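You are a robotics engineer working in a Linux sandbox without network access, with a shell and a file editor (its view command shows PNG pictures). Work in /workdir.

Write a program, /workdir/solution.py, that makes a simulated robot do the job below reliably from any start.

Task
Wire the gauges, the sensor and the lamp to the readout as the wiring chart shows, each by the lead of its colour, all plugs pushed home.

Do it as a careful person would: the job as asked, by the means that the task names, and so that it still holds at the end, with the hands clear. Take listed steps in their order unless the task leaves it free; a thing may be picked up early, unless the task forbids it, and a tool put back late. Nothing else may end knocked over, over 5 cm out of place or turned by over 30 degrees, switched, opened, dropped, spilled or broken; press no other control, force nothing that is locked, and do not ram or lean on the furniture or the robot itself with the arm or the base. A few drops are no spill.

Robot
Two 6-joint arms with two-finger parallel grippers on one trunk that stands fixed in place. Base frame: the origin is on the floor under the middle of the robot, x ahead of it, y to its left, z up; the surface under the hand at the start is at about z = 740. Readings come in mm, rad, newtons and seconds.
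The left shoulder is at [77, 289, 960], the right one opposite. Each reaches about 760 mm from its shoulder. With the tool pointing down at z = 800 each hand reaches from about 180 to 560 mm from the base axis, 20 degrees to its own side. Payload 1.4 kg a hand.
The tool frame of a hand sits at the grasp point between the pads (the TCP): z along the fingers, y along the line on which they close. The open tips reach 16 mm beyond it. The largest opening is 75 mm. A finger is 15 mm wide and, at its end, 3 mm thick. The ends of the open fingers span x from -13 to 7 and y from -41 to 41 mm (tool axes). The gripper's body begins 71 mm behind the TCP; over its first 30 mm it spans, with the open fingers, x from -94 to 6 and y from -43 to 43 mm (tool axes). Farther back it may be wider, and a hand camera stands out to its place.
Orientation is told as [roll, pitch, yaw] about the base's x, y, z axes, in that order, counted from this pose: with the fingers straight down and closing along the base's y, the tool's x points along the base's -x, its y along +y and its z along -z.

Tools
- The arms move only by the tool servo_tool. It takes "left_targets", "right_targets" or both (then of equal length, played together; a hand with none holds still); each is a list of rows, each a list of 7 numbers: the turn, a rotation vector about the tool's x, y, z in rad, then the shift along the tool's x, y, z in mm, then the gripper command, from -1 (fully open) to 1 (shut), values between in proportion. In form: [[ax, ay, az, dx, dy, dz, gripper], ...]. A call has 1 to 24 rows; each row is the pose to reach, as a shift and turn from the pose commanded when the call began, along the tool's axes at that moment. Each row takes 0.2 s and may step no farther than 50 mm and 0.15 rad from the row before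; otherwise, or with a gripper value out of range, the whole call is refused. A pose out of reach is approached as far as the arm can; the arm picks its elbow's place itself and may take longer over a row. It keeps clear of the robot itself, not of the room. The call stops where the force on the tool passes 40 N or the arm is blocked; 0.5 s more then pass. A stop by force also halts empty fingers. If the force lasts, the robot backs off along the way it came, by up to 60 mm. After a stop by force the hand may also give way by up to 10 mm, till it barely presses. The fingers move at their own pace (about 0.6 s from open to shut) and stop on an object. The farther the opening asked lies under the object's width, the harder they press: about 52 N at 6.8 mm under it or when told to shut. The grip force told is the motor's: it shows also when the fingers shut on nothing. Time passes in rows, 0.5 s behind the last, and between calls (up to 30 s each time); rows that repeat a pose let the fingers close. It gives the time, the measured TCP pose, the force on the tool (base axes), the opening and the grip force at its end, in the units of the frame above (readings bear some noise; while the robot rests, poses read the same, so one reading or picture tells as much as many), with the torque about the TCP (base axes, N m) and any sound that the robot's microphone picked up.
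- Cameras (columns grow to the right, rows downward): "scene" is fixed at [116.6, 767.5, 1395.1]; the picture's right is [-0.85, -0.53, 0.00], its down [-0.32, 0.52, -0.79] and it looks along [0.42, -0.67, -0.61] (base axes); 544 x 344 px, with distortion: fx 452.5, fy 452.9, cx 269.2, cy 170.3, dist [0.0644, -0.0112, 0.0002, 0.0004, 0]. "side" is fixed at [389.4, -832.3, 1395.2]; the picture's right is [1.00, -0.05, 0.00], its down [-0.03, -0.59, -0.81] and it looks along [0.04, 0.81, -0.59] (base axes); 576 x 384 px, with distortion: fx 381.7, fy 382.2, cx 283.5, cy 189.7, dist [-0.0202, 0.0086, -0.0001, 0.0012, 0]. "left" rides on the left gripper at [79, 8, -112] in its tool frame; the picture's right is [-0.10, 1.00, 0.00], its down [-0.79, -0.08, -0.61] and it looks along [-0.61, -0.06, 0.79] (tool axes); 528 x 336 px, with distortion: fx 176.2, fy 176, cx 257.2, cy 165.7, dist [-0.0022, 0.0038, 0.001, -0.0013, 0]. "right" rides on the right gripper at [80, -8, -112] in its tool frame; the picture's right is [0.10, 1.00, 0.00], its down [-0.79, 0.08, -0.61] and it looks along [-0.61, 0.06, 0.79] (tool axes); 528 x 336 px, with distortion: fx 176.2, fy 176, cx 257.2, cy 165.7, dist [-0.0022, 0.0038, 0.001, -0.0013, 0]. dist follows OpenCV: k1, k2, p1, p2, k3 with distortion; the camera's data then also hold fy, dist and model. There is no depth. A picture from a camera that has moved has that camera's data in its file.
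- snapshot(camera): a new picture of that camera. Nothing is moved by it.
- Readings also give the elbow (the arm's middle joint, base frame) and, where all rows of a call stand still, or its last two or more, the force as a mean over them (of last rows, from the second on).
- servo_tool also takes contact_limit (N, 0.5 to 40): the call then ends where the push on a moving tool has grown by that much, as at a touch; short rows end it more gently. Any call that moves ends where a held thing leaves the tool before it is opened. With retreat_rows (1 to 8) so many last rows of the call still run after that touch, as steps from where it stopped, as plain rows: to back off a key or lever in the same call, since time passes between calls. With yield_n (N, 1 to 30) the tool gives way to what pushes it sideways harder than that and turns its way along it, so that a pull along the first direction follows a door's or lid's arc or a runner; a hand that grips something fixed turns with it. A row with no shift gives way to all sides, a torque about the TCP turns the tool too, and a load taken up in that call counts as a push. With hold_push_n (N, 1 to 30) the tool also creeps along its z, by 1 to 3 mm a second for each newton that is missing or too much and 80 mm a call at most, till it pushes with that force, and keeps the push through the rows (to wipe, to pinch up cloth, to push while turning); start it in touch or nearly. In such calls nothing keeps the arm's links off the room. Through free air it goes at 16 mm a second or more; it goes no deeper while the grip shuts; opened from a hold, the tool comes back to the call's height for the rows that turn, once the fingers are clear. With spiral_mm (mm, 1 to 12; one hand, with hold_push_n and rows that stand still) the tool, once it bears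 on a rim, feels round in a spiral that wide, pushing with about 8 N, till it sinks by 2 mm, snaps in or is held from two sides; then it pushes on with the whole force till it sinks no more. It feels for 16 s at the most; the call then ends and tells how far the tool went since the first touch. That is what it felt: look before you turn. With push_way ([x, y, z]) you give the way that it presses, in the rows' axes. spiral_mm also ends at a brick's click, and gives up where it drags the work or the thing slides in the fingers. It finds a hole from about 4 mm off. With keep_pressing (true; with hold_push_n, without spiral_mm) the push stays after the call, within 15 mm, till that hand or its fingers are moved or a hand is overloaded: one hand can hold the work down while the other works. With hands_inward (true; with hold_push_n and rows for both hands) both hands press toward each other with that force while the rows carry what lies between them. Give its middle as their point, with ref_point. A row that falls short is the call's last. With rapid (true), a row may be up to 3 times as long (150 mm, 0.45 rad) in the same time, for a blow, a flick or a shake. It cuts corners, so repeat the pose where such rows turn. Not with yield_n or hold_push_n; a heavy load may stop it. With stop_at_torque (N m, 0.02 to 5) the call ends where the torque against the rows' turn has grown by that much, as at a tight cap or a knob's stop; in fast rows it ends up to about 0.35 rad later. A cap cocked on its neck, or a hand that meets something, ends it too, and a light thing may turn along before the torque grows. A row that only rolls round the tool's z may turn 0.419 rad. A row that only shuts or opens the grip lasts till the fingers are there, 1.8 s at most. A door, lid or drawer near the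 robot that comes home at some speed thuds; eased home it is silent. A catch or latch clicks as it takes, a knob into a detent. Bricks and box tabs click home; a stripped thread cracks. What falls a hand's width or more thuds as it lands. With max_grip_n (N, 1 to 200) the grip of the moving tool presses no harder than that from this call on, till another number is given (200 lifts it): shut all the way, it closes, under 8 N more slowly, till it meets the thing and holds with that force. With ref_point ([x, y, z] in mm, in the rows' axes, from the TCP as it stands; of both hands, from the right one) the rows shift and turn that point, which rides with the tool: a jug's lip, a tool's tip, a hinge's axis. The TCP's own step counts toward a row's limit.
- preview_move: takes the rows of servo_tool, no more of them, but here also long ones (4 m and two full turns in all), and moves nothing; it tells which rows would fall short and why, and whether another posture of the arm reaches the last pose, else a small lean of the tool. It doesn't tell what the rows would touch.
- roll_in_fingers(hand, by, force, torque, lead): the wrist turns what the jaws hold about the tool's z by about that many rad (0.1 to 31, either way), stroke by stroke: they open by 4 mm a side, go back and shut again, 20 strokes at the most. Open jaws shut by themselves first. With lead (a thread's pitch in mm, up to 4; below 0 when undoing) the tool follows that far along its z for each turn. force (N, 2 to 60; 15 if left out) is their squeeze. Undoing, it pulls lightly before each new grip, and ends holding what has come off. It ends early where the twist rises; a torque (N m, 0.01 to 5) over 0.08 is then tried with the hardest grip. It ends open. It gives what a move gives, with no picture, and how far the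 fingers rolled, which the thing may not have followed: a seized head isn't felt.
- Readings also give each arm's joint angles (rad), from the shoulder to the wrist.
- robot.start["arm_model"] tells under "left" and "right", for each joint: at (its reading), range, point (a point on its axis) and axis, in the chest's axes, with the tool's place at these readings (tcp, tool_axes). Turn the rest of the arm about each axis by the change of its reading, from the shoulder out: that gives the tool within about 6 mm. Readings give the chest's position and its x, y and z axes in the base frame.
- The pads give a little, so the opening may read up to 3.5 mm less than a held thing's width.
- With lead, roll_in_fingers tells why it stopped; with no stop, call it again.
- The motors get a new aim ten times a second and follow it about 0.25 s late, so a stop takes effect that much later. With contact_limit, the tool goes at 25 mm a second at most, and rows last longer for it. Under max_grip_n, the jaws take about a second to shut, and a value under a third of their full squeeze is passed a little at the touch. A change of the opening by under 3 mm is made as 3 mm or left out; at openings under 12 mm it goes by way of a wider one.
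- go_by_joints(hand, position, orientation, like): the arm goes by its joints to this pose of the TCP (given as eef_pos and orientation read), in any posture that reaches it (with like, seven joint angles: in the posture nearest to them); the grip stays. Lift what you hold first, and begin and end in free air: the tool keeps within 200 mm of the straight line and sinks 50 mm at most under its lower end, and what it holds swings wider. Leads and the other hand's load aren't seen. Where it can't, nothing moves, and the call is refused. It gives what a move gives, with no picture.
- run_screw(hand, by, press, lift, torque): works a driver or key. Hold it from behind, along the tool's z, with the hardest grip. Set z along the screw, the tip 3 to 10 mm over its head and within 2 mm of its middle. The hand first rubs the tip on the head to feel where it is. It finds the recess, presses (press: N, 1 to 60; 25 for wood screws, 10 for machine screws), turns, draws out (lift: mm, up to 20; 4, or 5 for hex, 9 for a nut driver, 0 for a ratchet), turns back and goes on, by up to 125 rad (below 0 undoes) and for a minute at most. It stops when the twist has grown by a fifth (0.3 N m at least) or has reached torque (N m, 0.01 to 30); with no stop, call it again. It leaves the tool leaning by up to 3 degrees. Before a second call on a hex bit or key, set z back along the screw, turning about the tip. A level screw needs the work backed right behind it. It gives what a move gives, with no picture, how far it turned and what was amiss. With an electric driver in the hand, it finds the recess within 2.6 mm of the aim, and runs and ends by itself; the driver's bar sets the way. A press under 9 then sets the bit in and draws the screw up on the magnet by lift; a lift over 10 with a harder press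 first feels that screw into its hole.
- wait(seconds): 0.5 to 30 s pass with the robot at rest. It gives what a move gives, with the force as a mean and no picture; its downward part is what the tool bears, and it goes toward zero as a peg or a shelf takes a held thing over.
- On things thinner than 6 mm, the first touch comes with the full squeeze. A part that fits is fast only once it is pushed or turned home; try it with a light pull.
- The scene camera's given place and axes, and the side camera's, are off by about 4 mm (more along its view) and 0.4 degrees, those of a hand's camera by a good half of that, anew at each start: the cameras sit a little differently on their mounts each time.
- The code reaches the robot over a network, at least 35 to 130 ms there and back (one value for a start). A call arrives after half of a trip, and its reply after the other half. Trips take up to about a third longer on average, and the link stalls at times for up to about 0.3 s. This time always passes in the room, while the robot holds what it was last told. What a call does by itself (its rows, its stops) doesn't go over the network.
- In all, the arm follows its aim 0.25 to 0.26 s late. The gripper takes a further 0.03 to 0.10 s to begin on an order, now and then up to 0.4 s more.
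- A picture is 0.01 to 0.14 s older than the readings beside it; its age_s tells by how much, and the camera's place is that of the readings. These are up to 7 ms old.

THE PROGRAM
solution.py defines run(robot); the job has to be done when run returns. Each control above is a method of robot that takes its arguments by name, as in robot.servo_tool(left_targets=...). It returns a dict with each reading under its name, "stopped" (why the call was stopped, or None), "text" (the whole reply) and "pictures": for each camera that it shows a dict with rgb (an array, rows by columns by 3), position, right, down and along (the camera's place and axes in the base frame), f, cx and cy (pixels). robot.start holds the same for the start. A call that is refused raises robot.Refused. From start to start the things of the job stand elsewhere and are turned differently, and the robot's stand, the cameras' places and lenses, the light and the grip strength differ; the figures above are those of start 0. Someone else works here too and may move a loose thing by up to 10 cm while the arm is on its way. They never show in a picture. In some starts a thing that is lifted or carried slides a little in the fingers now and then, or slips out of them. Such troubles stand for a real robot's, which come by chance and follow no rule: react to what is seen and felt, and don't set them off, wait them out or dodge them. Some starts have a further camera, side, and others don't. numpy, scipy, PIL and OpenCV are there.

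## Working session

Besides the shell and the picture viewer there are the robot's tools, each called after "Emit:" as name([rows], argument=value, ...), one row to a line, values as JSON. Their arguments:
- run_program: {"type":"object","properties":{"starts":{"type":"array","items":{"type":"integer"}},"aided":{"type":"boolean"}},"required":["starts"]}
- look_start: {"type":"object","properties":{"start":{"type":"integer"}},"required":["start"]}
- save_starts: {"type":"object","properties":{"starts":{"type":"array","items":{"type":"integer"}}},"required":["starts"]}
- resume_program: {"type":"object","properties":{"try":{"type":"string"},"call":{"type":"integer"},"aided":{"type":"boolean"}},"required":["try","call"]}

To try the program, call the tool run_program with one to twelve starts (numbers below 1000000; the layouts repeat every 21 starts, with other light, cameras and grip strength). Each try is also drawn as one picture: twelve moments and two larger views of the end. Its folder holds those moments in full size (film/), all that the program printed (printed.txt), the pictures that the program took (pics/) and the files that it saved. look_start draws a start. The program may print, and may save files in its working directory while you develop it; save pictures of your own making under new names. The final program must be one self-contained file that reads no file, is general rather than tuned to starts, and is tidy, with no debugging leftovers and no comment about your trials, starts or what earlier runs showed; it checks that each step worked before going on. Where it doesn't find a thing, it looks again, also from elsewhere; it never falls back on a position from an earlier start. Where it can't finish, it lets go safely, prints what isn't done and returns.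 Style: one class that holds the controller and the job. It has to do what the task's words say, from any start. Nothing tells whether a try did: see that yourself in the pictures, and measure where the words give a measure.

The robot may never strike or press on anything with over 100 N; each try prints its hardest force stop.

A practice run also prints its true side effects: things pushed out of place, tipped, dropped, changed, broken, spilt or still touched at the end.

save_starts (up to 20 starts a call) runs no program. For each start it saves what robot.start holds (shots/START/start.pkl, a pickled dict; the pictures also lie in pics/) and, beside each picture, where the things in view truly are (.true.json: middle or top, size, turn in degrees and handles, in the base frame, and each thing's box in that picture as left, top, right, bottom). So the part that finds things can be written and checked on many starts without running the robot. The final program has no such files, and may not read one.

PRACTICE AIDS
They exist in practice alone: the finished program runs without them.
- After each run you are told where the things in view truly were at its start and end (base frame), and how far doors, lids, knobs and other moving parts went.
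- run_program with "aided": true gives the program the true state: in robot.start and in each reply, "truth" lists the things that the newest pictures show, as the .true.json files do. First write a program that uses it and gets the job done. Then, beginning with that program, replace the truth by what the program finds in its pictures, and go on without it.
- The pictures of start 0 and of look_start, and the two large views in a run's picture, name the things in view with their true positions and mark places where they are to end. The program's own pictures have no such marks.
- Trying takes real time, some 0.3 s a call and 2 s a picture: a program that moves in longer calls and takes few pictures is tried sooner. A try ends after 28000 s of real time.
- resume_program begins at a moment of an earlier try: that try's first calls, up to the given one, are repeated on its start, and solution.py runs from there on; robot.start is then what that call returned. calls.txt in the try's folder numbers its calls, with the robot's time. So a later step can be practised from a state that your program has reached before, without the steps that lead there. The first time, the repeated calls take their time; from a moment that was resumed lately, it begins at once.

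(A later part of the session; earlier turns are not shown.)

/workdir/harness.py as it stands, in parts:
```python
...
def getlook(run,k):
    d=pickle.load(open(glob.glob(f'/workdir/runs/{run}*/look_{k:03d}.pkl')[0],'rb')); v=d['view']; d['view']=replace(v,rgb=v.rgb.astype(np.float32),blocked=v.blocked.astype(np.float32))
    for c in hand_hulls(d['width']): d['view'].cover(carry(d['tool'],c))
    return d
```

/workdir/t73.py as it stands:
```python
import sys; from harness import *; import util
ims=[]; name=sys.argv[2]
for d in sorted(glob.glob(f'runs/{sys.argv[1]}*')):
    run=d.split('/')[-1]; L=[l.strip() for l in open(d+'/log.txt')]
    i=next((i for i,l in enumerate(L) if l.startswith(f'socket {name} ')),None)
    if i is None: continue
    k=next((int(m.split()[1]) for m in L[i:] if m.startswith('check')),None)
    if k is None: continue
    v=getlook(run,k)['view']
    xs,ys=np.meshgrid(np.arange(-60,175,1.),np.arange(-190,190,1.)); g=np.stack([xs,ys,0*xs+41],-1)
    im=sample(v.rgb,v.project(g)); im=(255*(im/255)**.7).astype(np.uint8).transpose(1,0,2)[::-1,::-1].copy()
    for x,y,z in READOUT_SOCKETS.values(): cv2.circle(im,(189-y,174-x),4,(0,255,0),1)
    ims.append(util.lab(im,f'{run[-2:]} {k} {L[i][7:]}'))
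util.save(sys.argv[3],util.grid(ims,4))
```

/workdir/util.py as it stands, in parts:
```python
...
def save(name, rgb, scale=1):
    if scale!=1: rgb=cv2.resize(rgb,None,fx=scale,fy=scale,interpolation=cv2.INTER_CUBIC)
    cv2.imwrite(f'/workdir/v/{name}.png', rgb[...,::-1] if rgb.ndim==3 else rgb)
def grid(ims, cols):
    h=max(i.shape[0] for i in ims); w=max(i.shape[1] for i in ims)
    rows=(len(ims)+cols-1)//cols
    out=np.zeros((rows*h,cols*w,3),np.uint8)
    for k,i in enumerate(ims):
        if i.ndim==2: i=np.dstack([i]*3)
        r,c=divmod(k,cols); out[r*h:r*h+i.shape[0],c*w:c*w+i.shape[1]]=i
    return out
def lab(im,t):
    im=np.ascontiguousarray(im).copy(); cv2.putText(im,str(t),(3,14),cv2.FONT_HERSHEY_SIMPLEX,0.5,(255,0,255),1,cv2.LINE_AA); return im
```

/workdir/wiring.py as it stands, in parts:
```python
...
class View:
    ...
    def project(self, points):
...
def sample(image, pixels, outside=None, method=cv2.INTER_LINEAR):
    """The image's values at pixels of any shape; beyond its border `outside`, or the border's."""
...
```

```bash
cd /workdir; cat > t78.py <<'E'
import sys; from harness import *; import util
name=sys.argv[2]; rows={}
for d in sorted(glob.glob(f'runs/{sys.argv[1]}*')):
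    run=d.split('/')[-1]; L=[l.strip() for l in open(d+'/log.txt')]
    V=next(l for l in L if l.startswith('variant'))[-1]
    A=[l.split() for l in L if l.startswith('AFTER')]
    k=int(A[int(name)][2])
    v=getlook(run,k)['view']
    xs,ys=np.meshgrid(np.arange(-60,175,.8),np.arange(-160,160,.8)); g=np.stack([xs,ys,0*xs+41],-1)
    im=sample(v.rgb,v.project(g)); im=(255*(im/255)**.7).astype(np.uint8).transpose(1,0,2)[::-1,::-1].copy()
    for x,y,z in READOUT_SOCKETS.values(): cv2.circle(im,(int((159.2-y)/.8),int((174.4-x)/.8)),5,(0,255,0),1)
    rows.setdefault(V,[]).append(util.lab(im,f'V{V} {run[-2:]} {k}'))
util.save(sys.argv[3],util.grid([rows[V][i] for i in range(3) for V in '1234' if i<len(rows[V])]+[],4))
E
python t73.py 038 TRIG a; python t78.py 038 2 b; ls v | head -30; cat util.py | head -20
```

```text
a.png
b.png
b1.png
b2.png
b3.png
c.png
d.png
g1.png
g2.png
l0.png
s0.png
sd0.png
import cv2, numpy as np, pickle, json, glob
def load(s):
    return pickle.load(open(f'/workdir/shots/{s}/start.pkl','rb'))
def save(name, rgb, scale=1):
    if scale!=1: rgb=cv2.resize(rgb,None,fx=scale,fy=scale,interpolation=cv2.INTER_CUBIC)
    cv2.imwrite(f'/workdir/v/{name}.png', rgb[...,::-1] if rgb.ndim==3 else rgb)
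def grid(ims, cols):
    h=max(i.shape[0] for i in ims); w=max(i.shape[1] for i in ims)
    rows=(len(ims)+cols-1)//cols
    out=np.zeros((rows*h,cols*w,3),np.uint8)
    for k,i in enumerate(ims):
        if i.ndim==2: i=np.dstack([i]*3)
        r,c=divmod(k,cols); out[r*h:r*h+i.shape[0],c*w:c*w+i.shape[1]]=i
    return out
def lab(im,t):
    im=np.ascontiguousarray(im).copy(); cv2.putText(im,str(t),(3,14),cv2.FONT_HERSHEY_SIMPLEX,0.5,(255,0,255),1,cv2.LINE_AA); return im
```

View /workdir/v/a.png

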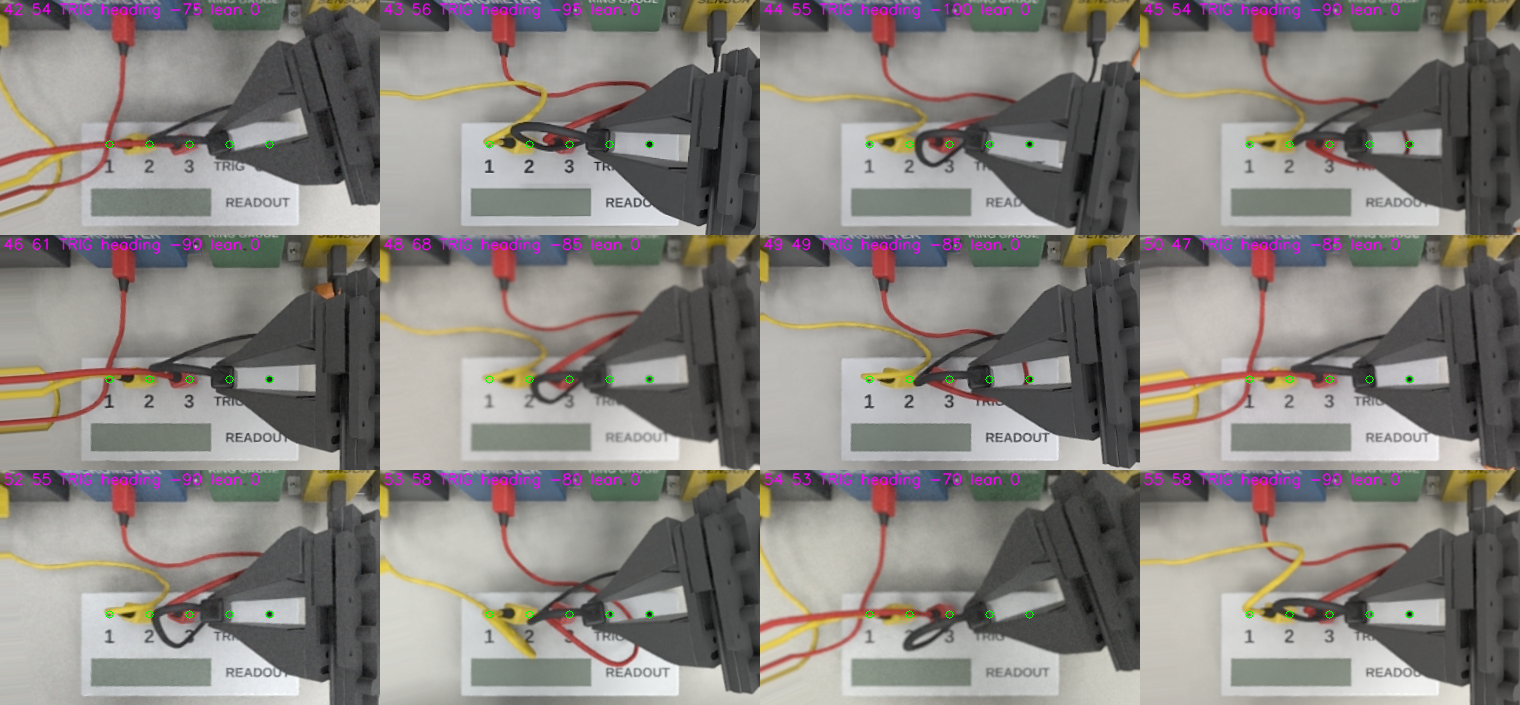

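View /workdir/v/b.png

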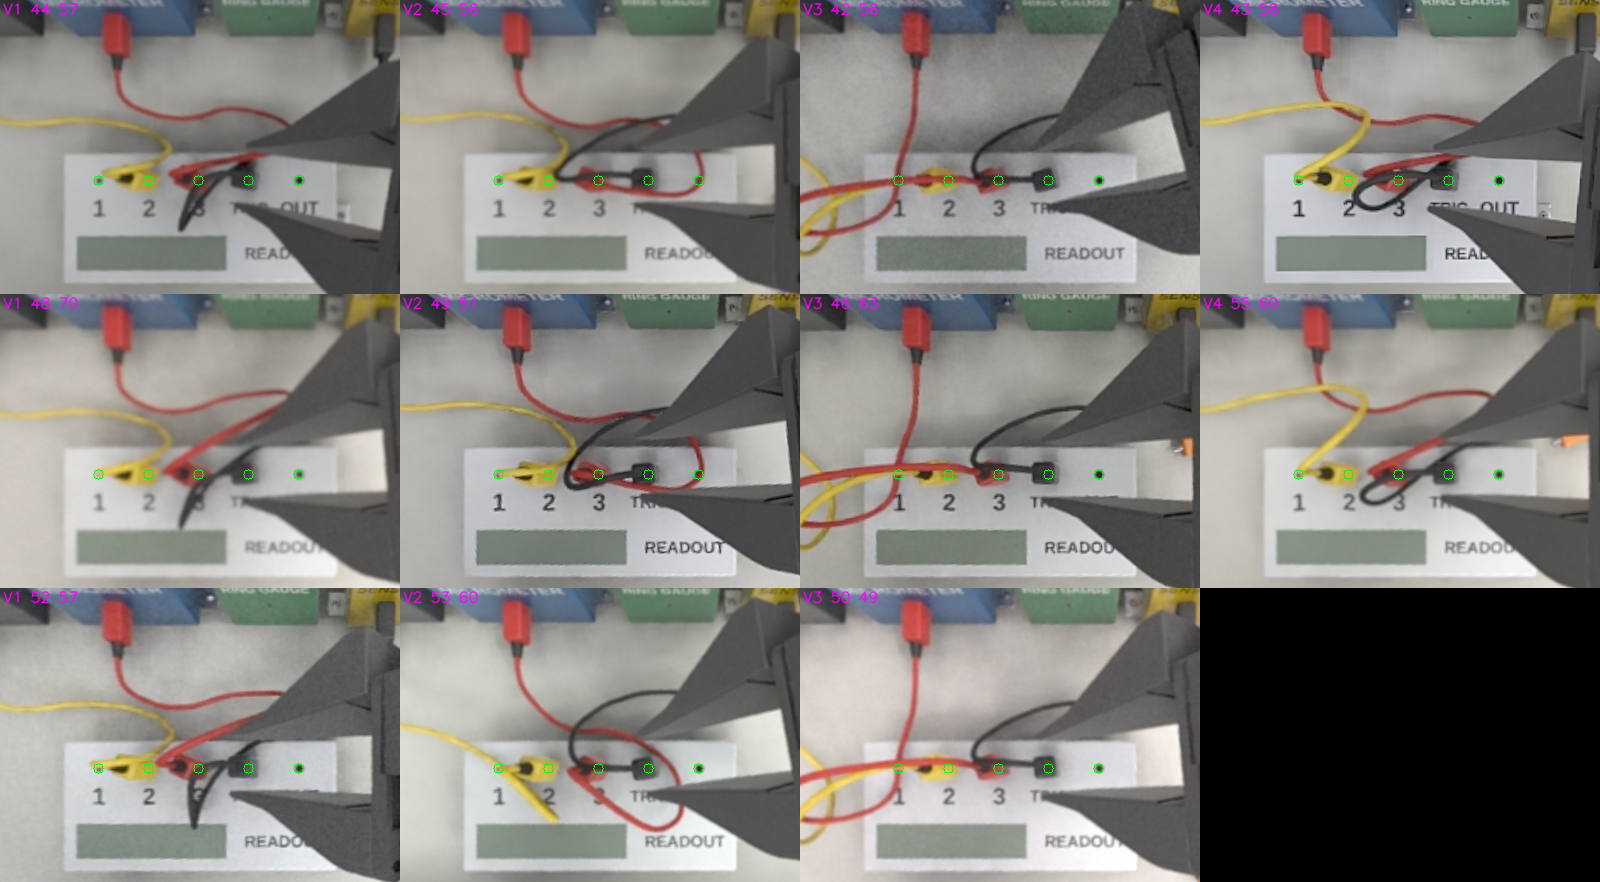

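```bash
cd /workdir; ls runs/038_start44 runs/038_start44/film | head -50 | tr '\n' ' '; cat > t79.py <<'E'
import sys; from harness import *; import util
rows={}
for d in sorted(glob.glob(f'runs/{sys.argv[1]}*')):
    run=d.split('/')[-1]; L=[l.strip() for l in open(d+'/log.txt')]
    V=next(l for l in L if l.startswith('variant'))[-1]
    if V not in '14': continue
    A=[l.split() for l in L if l.startswith('AFTER')]
    for j in (0,1):
        k=int(A[j][2])
        v=getlook(run,k)['view']
        xs,ys=np.meshgrid(np.arange(-60,175,.9),np.arange(-160,160,.9)); g=np.stack([xs,ys,0*xs+41],-1)
        im=sample(v.rgb,v.project(g)); im=(255*(im/255)**.7).astype(np.uint8).transpose(1,0,2)[::-1,::-1].copy()
        for x,y,z in READOUT_SOCKETS.values(): cv2.circle(im,(int((159.2-y)/.9),int((174.4-x)/.9)),5,(0,255,0),1)
        rows.setdefault(V+str(j),[]).append(util.lab(im,f'V{V} {run[-2:]} {k}'))
util.save('a',util.grid([rows[V][i] if i<len(rows[V]) else 0*im for i in range(3) for V in ('10','11','40','41') ]+[],4))
E
python t79.py 038
```

```text
runs/038_start44: calls.txt film film.png log.txt look_001.pkl look_002.pkl look_003.pkl look_004.pkl look_005.pkl look_006.pkl look_007.pkl look_008.pkl look_009.pkl look_010.pkl look_011.pkl look_012.pkl look_013.pkl look_014.pkl look_015.pkl look_016.pkl look_017.pkl look_018.pkl look_019.pkl look_020.pkl look_021.pkl look_022.pkl look_023.pkl look_024.pkl look_025.pkl look_026.pkl look_027.pkl look_028.pkl look_029.pkl look_030.pkl look_031.pkl look_032.pkl look_033.pkl look_034.pkl look_035.pkl look_036.pkl look_037.pkl look_038.pkl look_039.pkl look_040.pkl look_041.pkl look_042.pkl look_043.pkl look_044.pkl look_045.pkl 
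```

View /workdir/v/a.png

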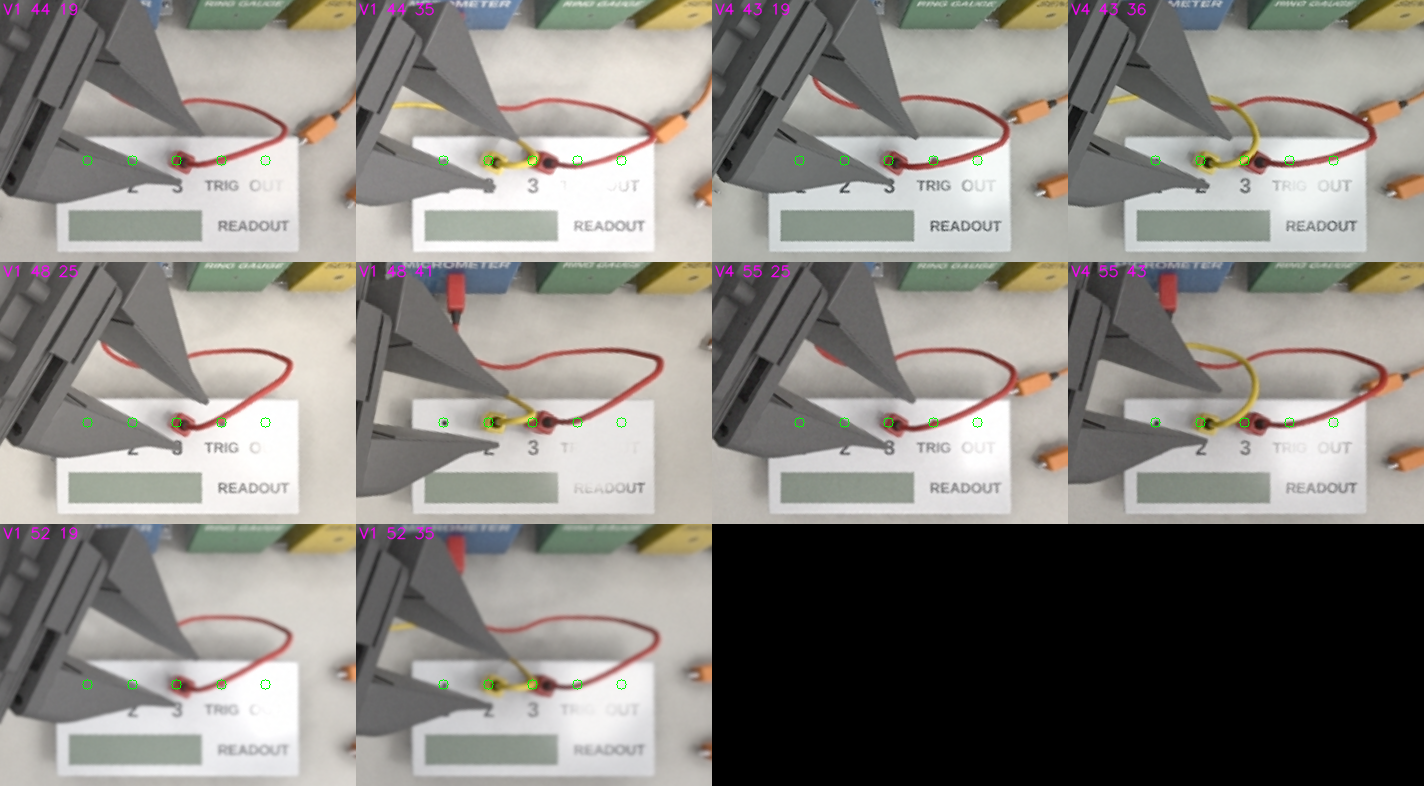

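```bash
cd /workdir; cat lg2.py; for s in 55 52 46; do echo == $s; grep -nE -B7 -A5 "STOP|pop" runs/038_start$s/log.txt | cut -c1-150; done
```

```text
import sys,glob,re
for run in sys.argv[1:]:
  for f in sorted(glob.glob(f'/workdir/runs/{run}*/log.txt')):
    print('==',f.split('/')[-2]); out=[]
    for l in open(f):
        l=l.rstrip().replace('[0. 0.] share 0.00','').replace('pitch 0.0 roll 0.0 share 0.00','').replace(' share 0.00','')
        l=re.sub(r' \(the readings are from after.*','',l); l=re.sub(r'\s+',' ',l).strip().replace('[ ','[').replace(' ]',']').replace('. ',' ').replace('.]',']')
        if l.startswith(('look','down','cable','pinched')): continue
        if l.startswith('table') and out and out[-1].startswith('table'): out.pop()
        if l.startswith(('press','pivot')):
            l=l.replace(' False','').replace(' True','!').replace('true ','T')
            if out and out[-1][:5]==l[:5]: out[-1]+=' |'+l[5:]; continue
        out.append(l)
    print('\n'.join(out))
== 55
114-   SOUND 191 heard: snap
115-  press 26 [ 1.7  1.7 12. ] F [ 17.  -1. -12.] True true [ 0.  4. 16.] 90
116-  press 20 [ 1.2  1.3 12.2] F [ 11.  -1. -13.] False true [ 0.  4. 16.] 89
117-  press 6 [-1.3  1.  13.6] F [ 6.  0. -3.] False true [-1.  4. 16.] 89
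118-  press 0 [-2.  -1.  13.9] F [ 2. -1.  3.] False true [-1.  4. 16.] 88
119-  press -2 [-2.4 -2.4 13.1] F [ 7. -1.  8.] False true [ 0.  4. 15.] 89
120-  press -5 [-1.9 -3.  12.4] F [ 5. -2.  7.] False true [-1.  4. 14.] 89
121:   SOUND 197 heard: pop
122-  press -10 [ 0.  -1.9  4. ] F [-11.   0.  -1.] False true [-1.  4.  6.] 87
123-  press -14 [ 29.1   8.9 -52.1] F [-8.  0. -2.] False true [ 23.  13. -50.] 77
124-MARK height gauge_held200 call 200 t 293.0 look 32
125-  socket height gauge heading -0 lean 0
126-  look 33 left call 203 backing 116 corr [0.7 1.8 0.3] [-0.   0.   0.2] T-e [0.3 4.9 1.7] tilt 88/90
== 52
100-MARK fetch155 call 155 t 223.9 look 26
101-  look 27 left call 158 backing 216 corr [ 0.1 -0.1 -0.3] [ 0.  -0.1  0. ] 
102-  survey 27 0.94 [ 92. 343.] h24;
103-  PICK [ 92. 343.] h24 (47, 0) t 228.0
104-  look 28 left call 161 backing 47 corr [ 1.3 -1.1 -0.9] [-0.1 -0.8  0.6] 
105-  look 29 left call 164 backing 56 corr [0.7 1.1 0.5] [-0.1  0.2 -0.2] 
106-  look 30 left call 167 backing 49 corr [0.7 0.5 0.5] [-0.1  0.2 -0.2] 
107:   STOP 168 stopped in row 2 (left hand): the force on the tool passed its limit at 40 N (the readings are from after the stop); the commanded pos
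108-  look 31 left call 170 backing 55 corr [ 0.2  0.9 -0.1] [ 0.  -0.1 -0.5] 
109-  closed roll -0 pitch 0 bend -53
110-  grip w 15.0
111-  held 31 True w 15.0 [-1.6 18.9] a-42 T-e [ 0.2  0.3 -1.1] tilt 90/90
112-MARK 2_held call 172 t 247.4 look 31
== 46
133-  survey 34 0.86 [ 130. -382.] h90; 0.59 [ 207. -396.] h90;
134-  PICK [ 130. -382.] h90 (40, -15) t 288.1
135-  look 35 right call 210 backing 42 corr [ 1.4 -0.9 -0.9] [-0.2  0.3  0.3] 
136-  look 36 right call 213 backing 30 corr [-0.1 -0.2 -0.6] [ 0.   0.1 -0.2] 
137-  look 37 right call 216 backing 29 corr [ 0.6  0.9 -0.2] [ 0.1 -0.   0. ] 
138-  look 38 right call 219 backing 33 corr [ 0.5  1.  -0.5] [0.1 0.1 0.2] 
139-  closed roll 1 pitch -0 bend -27
140:   STOP 220 stopped in row 1 (right hand): the force on the tool passed its limit at 40 N (the readings are from after the stop); the commanded po
141-  grip w 17.6
142-  grip w 1.9
143-Trying again: the fingers missed the black plug.
144-MARK fetch224 call 224 t 310.0 look 38
145-  look 39 right call 227 backing 178 corr [-0.3 -1.  -0.3] [-0.1 -0.  -0.2] 
```

```bash
cd /workdir; sed -n 88,116p runs/038_start55/log.txt | cut -c1-150;sed -n 126,150p runs/038_start55/log.txt | cut -c1-150; echo; sed -n 128,185p runs/038_start46/log.txt | cut -c1-150; cat sheet.py
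```

```text
AFTER 3 25
MARK fetch145 call 145 t 206.2 look 25
  look 26 left call 148 backing 244 corr [-0.5 -1.7  0.6] [-0.  -0.1 -0.2] 
  survey 26 0.96 [ 28. 238.] h-108; 0.81 [-53. 248.] h-102;
  PICK [-53. 248.] h-102 (40, 0) t 212.6
  look 27 left call 151 backing 101 corr [-0.6 -0.4  0.6] [ 0.2 -0.3  0. ] 
  look 28 left call 154 backing 78 corr [-0.4  0.9  0.2] [ 0.1 -0.1  0.3] 
  look 29 left call 157 backing 73 corr [-0.5  0.3  0.1] [ 0.  -0.   0.1] 
  look 30 left call 160 backing 88 corr [-0.8 -0.9  0.3] [ 0.1 -0.1 -0.2] 
  closed roll -0 pitch -1 bend 38
  grip w 15.0
  held 30 True w 15.0 [-4.1 16.5] a-50 T-e [ 0.5  1.7 -5.6] tilt 90/90
  landing [ 90. 475.]
MARK height gauge_held call 166 t 243.2 look 30
  socket height gauge heading -0 lean 0
  look 31 left call 169 backing 117 corr [-0.7 -0.3  0.1] [0.  0.2 0.1] T-e [-0.   3.8  1. ] tilt 90/89
  check 31 clear 9.9 w 15.0 [-4.4 16.3] a-50 T-e [0.4 3.8 0.9] tilt 90/89
  look 32 left call 172 backing 101 corr [-0.1  0.1  0.1] [0.  0.1 0.1] T-e [0.8 4.4 1.1] tilt 90/90
  check 32 clear 9.9 w 15.0 [-4.1 16.5] a-51 T-e [0.5 4.4 1.3] tilt 90/89
  press 6 [1.8 8.8 0.7] F [ 0.  1. -8.] False true [ 0. 12.  2.] 88
  lined True [-3.6 15.9] a-51 T-e [1.1 6.  1.6] tilt 89/90
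  press 6 [-0.7  0.5  2. ] F [ 3.  0. -4.] False true [-1.  4.  5.] 89
  press 10 [-0.7  0.9  3.6] F [ 8. -1. -2.] False true [0. 4. 7.] 90
  press 14 [0.2 0.9 6.3] F [10.  0. -7.] False true [ 0.  4. 10.] 90
  press 18 [1.2 1.3 7.4] F [ 11.  -0. -11.] False true [ 0.  4. 11.] 90
  press 22 [1.4 1.7 8.4] F [ 14.  -0. -12.] False true [ 0.  4. 13.] 90
   SOUND 191 heard: snap
  press 26 [ 1.7  1.7 12. ] F [ 17.  -1. -12.] True true [ 0.  4. 16.] 90
  press 20 [ 1.2  1.3 12.2] F [ 11.  -1. -13.] False true [ 0.  4. 16.] 89
  look 33 left call 203 backing 116 corr [0.7 1.8 0.3] [-0.   0.   0.2] T-e [0.3 4.9 1.7] tilt 88/90
  check 33 clear 10.1 w 15.0 [-3.6 15.9] a-50 T-e [0.3 4.9 1.7] tilt 88/89
  look 34 left call 206 backing 107 corr [-0.3 -0.7  0.1] [ 0.   0.1 -0.1] T-e [0.3 3.5 1.5] tilt 89/90
  check 34 clear 9.7 w 15.0 [-3.6 15.9] a-49 T-e [0.3 3.5 1.5] tilt 89/89
  press 6 [ 2.2  9.6 -0.1] F [-1. -1. -8.] False true [ 1. 12.  2.] 89
  lined True [-3.7 16. ] a-49 T-e [1.  4.2 1.1] tilt 89/89
  press 6 [0.2 0.8 6.5] F [ 2.  0. -5.] False true [0. 4. 9.] 90
  press 10 [1.1 1.4 8.9] F [ 3.  1. -9.] False true [ 0.  4. 11.] 90
   SOUND 222 heard: snap
  press 14 [ 0.8  1.2 13. ] F [ 7.  0. -8.] True true [ 0.  4. 16.] 91
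  press 20 [ 3.3  1.7 13. ] F [ -3.   1. -25.] False true [ 0.  4. 16.] 90
  press 6 [ 0.9  1.  14. ] F [-1.  0. -8.] False true [ 0.  4. 16.] 90
  press 0 [ 0.4  0.5 14.9] F [-8.  0. -6.] False true [ 0.  4. 16.] 90
  WATCH 225 height gauge [0. 4. 2.] 90 ['wire_lead']
MARK height gauge_done call 227 t 324.9 look 34
DONE height gauge t 324.9
MARK fetch227 call 227 t 324.9 look 34
  look 35 left call 230 backing 234 corr [-0.2 -0.3  0. ] [ 0.1 -0.1 -0. ] 
  survey 35 0.96 [ 75. 343.] h27;
  PICK [ 75. 343.] h27 (47, 0) t 329.3
  look 36 left call 233 backing 54 corr [-0.3 -0.7 -0.8] [-0.1 -0.5  0.2] 
  look 37 left call 236 backing 44 corr [ 1.3 -0.1 -0.4] [-0.1 -0.1  0.2] 
  look 38 left call 239 backing 54 corr [-0.4  0.4  0.3] [-0.1  0.1 -0.1] 
  look 39 left call 242 backing 57 corr [0.4 0.3 0.3] [ 0.1 -0.  -0.1] 
  closed roll 0 pitch 0 bend -65

DONE 3 t 274.2
  look 33 left call 202 backing 297 corr [ 0.8  0.8 -0.5] [ 0.1 -0.   0.2] 
AFTER 3 33
MARK fetch204 call 204 t 284.4 look 33
  look 34 right call 207 backing 192 corr [-0.6  1.3 -0.1] [-1.1 -0.2  0. ] 
  survey 34 0.86 [ 130. -382.] h90; 0.59 [ 207. -396.] h90;
  PICK [ 130. -382.] h90 (40, -15) t 288.1
  look 35 right call 210 backing 42 corr [ 1.4 -0.9 -0.9] [-0.2  0.3  0.3] 
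  look 36 right call 213 backing 30 corr [-0.1 -0.2 -0.6] [ 0.   0.1 -0.2] 
  look 37 right call 216 backing 29 corr [ 0.6  0.9 -0.2] [ 0.1 -0.   0. ] 
  look 38 right call 219 backing 33 corr [ 0.5  1.  -0.5] [0.1 0.1 0.2] 
  closed roll 1 pitch -0 bend -27
   STOP 220 stopped in row 1 (right hand): the force on the tool passed its limit at 40 N (the readings are from after the stop); the commanded pose i
  grip w 17.6
  grip w 1.9
Trying again: the fingers missed the black plug.
MARK fetch224 call 224 t 310.0 look 38
  look 39 right call 227 backing 178 corr [-0.3 -1.  -0.3] [-0.1 -0.  -0.2] 
  survey 39 0.67 [ 142. -355.] h78; 0.55 [ 207. -397.] h90;
  PICK [ 142. -355.] h78 (40, 0) t 316.1
  look 40 right call 230 backing 48 corr [0.5 0.1 0.1] [ 0.  -0.1  0.2] 
  look 41 right call 233 backing 30 corr [ 0.  -0.8 -0.4] [0.  0.1 0.1] 
  look 42 right call 236 backing 27 corr [ 0.4  0.2 -0. ] [ 0.   0.2 -0.1] 
  look 43 right call 239 backing 26 corr [ 0.2 -0.2  0. ] [ 0.1 -0.1  0.1] 
  closed roll 0 pitch -1 bend -15
  grip w 6.8
Trying again: the fingers missed the black plug.
MARK fetch241 call 241 t 334.9 look 43
  look 44 right call 244 backing 96 corr [-1.4  0.6  0.6] [-0.2  0.1  0. ] 
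  survey 44 0.89 [ 148. -325.] h69; 0.88 [ 218. -375.] h63; 0.72 [ 330. -224.] h153; 0.70 [ 390. -231.] h-99; 0.62 [ 386. -204.] h33;
  PICK [ 148. -325.] h69 (25, 0) t 338.9
  look 45 right call 247 backing 61 corr [-0.8 -0.3 -0.3] [ 0.   0.1 -0.1] 
  look 46 right call 250 backing 38 corr [ 0.2 -0.2 -0. ] [-0.   0.1 -0.1] 
  look 47 right call 253 backing 31 corr [ 0.4 -0.2  0.3] [-0.1  0.1  0.1] 
  look 48 right call 256 backing 31 corr [ 0.3 -0.2  0.4] [ 0. -0.  0.] 
  closed roll 0 pitch -1 bend -49
  grip w 15.0
  held 48 True w 15.0 [-6.1 16.8] a-66 T-e [-1.1  1.5 -2.8] tilt 90/89
  REST [ 220. -370.] h-30
  landing [  90 -500]
  look 49 right call 266 backing 10 corr [-0.2  1.7 -0.9] [0. 0. 0.] T-e [-0.8  1.2 -2.9] tilt 89/90
MARK fetch269 call 269 t 373.3 look 49
  PICK [ 220. -370.] h-30 (40, 0) t 373.3
  look 50 right call 272 backing 13 corr [ 0.2 -0.2 -1.4] [ 0.1  0.2 -0.2] 
  look 51 right call 275 backing 17 corr [ 2.3  0.6 -2.5] [ 0.4 -0.3 -0.2] 
  look 52 right call 278 backing 19 corr [-0.2  0.9 -0.2] [ 0.1 -0.1 -0.1] 
  look 53 right call 281 backing 29 corr [-0.1  0.5  1. ] [0.  0.1 0.4] 
  closed roll -2 pitch 4 bend 0
  grip w 15.1
  held 53 True w 15.1 [-7.  16.3] a-49 T-e [-1.  -0.9 -4.9] tilt 83/85
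  landing [  90. -440.]
MARK sensor_held call 286 t 394.0 look 53
  socket sensor heading -0 lean 0
  look 54 right call 289 backing 141 corr [-1.  -1.4  1.2] [-0.7  0.3 -0.2] T-e [-0.8  0.5 -2.5] tilt 88/90
  check 54 clear 6.0 w 15.0 [-7.5 15.9] a-47 T-e [-0.1  0.5 -2.7] tilt 88/88
  look 55 right call 292 backing 115 corr [-0.2 -0.1 -0.1] [-0.1  0.1 -0.1] T-e [ 0.2 -0.4 -2.5] tilt 90/90
  check 55 clear 5.3 w 15.0 [-7.5 15.9] a-47 T-e [ 0.2 -0.4 -2.5] tilt 90/90
  press 6 [3.2 7.8 2.8] F [-1. -1. -8.] False true [1. 9. 0.] 90
import sys; from harness import *; import util
run=sys.argv[1]; ks=[int(x) for x in sys.argv[2].split(',')]; k=float(sys.argv[3]) if len(sys.argv)>3 else 1.5; crop=int(sys.argv[4]) if len(sys.argv)>4 else 0
ims=[]
for n in ks:
    d=getlook(run,n); ex=[] if d['held'] is None else [d['tool']@d['held']]
    im=overlay(d['view'],k,ex if len(sys.argv)<6 else [],len(sys.argv)<6)
    if crop: im=im[int((160-crop)*k):int((160+crop)*k),int((257-crop)*k):int((257+crop)*k)]
    ims.append(util.lab(im[::-1,::-1],n))
util.save('a',util.grid(ims,max(1,min(len(ims),1600//ims[0].shape[1]))))
```

```bash
cd /workdir; python sheet.py 038_start46 34,35,38,39,40,43 1.0 0 x; cp v/a.png v/b.png; python sheet.py 038_start52 27,28,30,31 1.4 0 x; sed -n 219,222p runs/038_start46/calls.txt | cut -c1-600; sed -n 168,169p runs/038_start52/calls.txt | cut -c1-600
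```

```text
219 303.9 s snapshot
220 305.2 s servo_tool
221 306.4 s servo_tool
222 307.7 s servo_tool
168 243.1 s servo_tool
169 244.3 s wait
```

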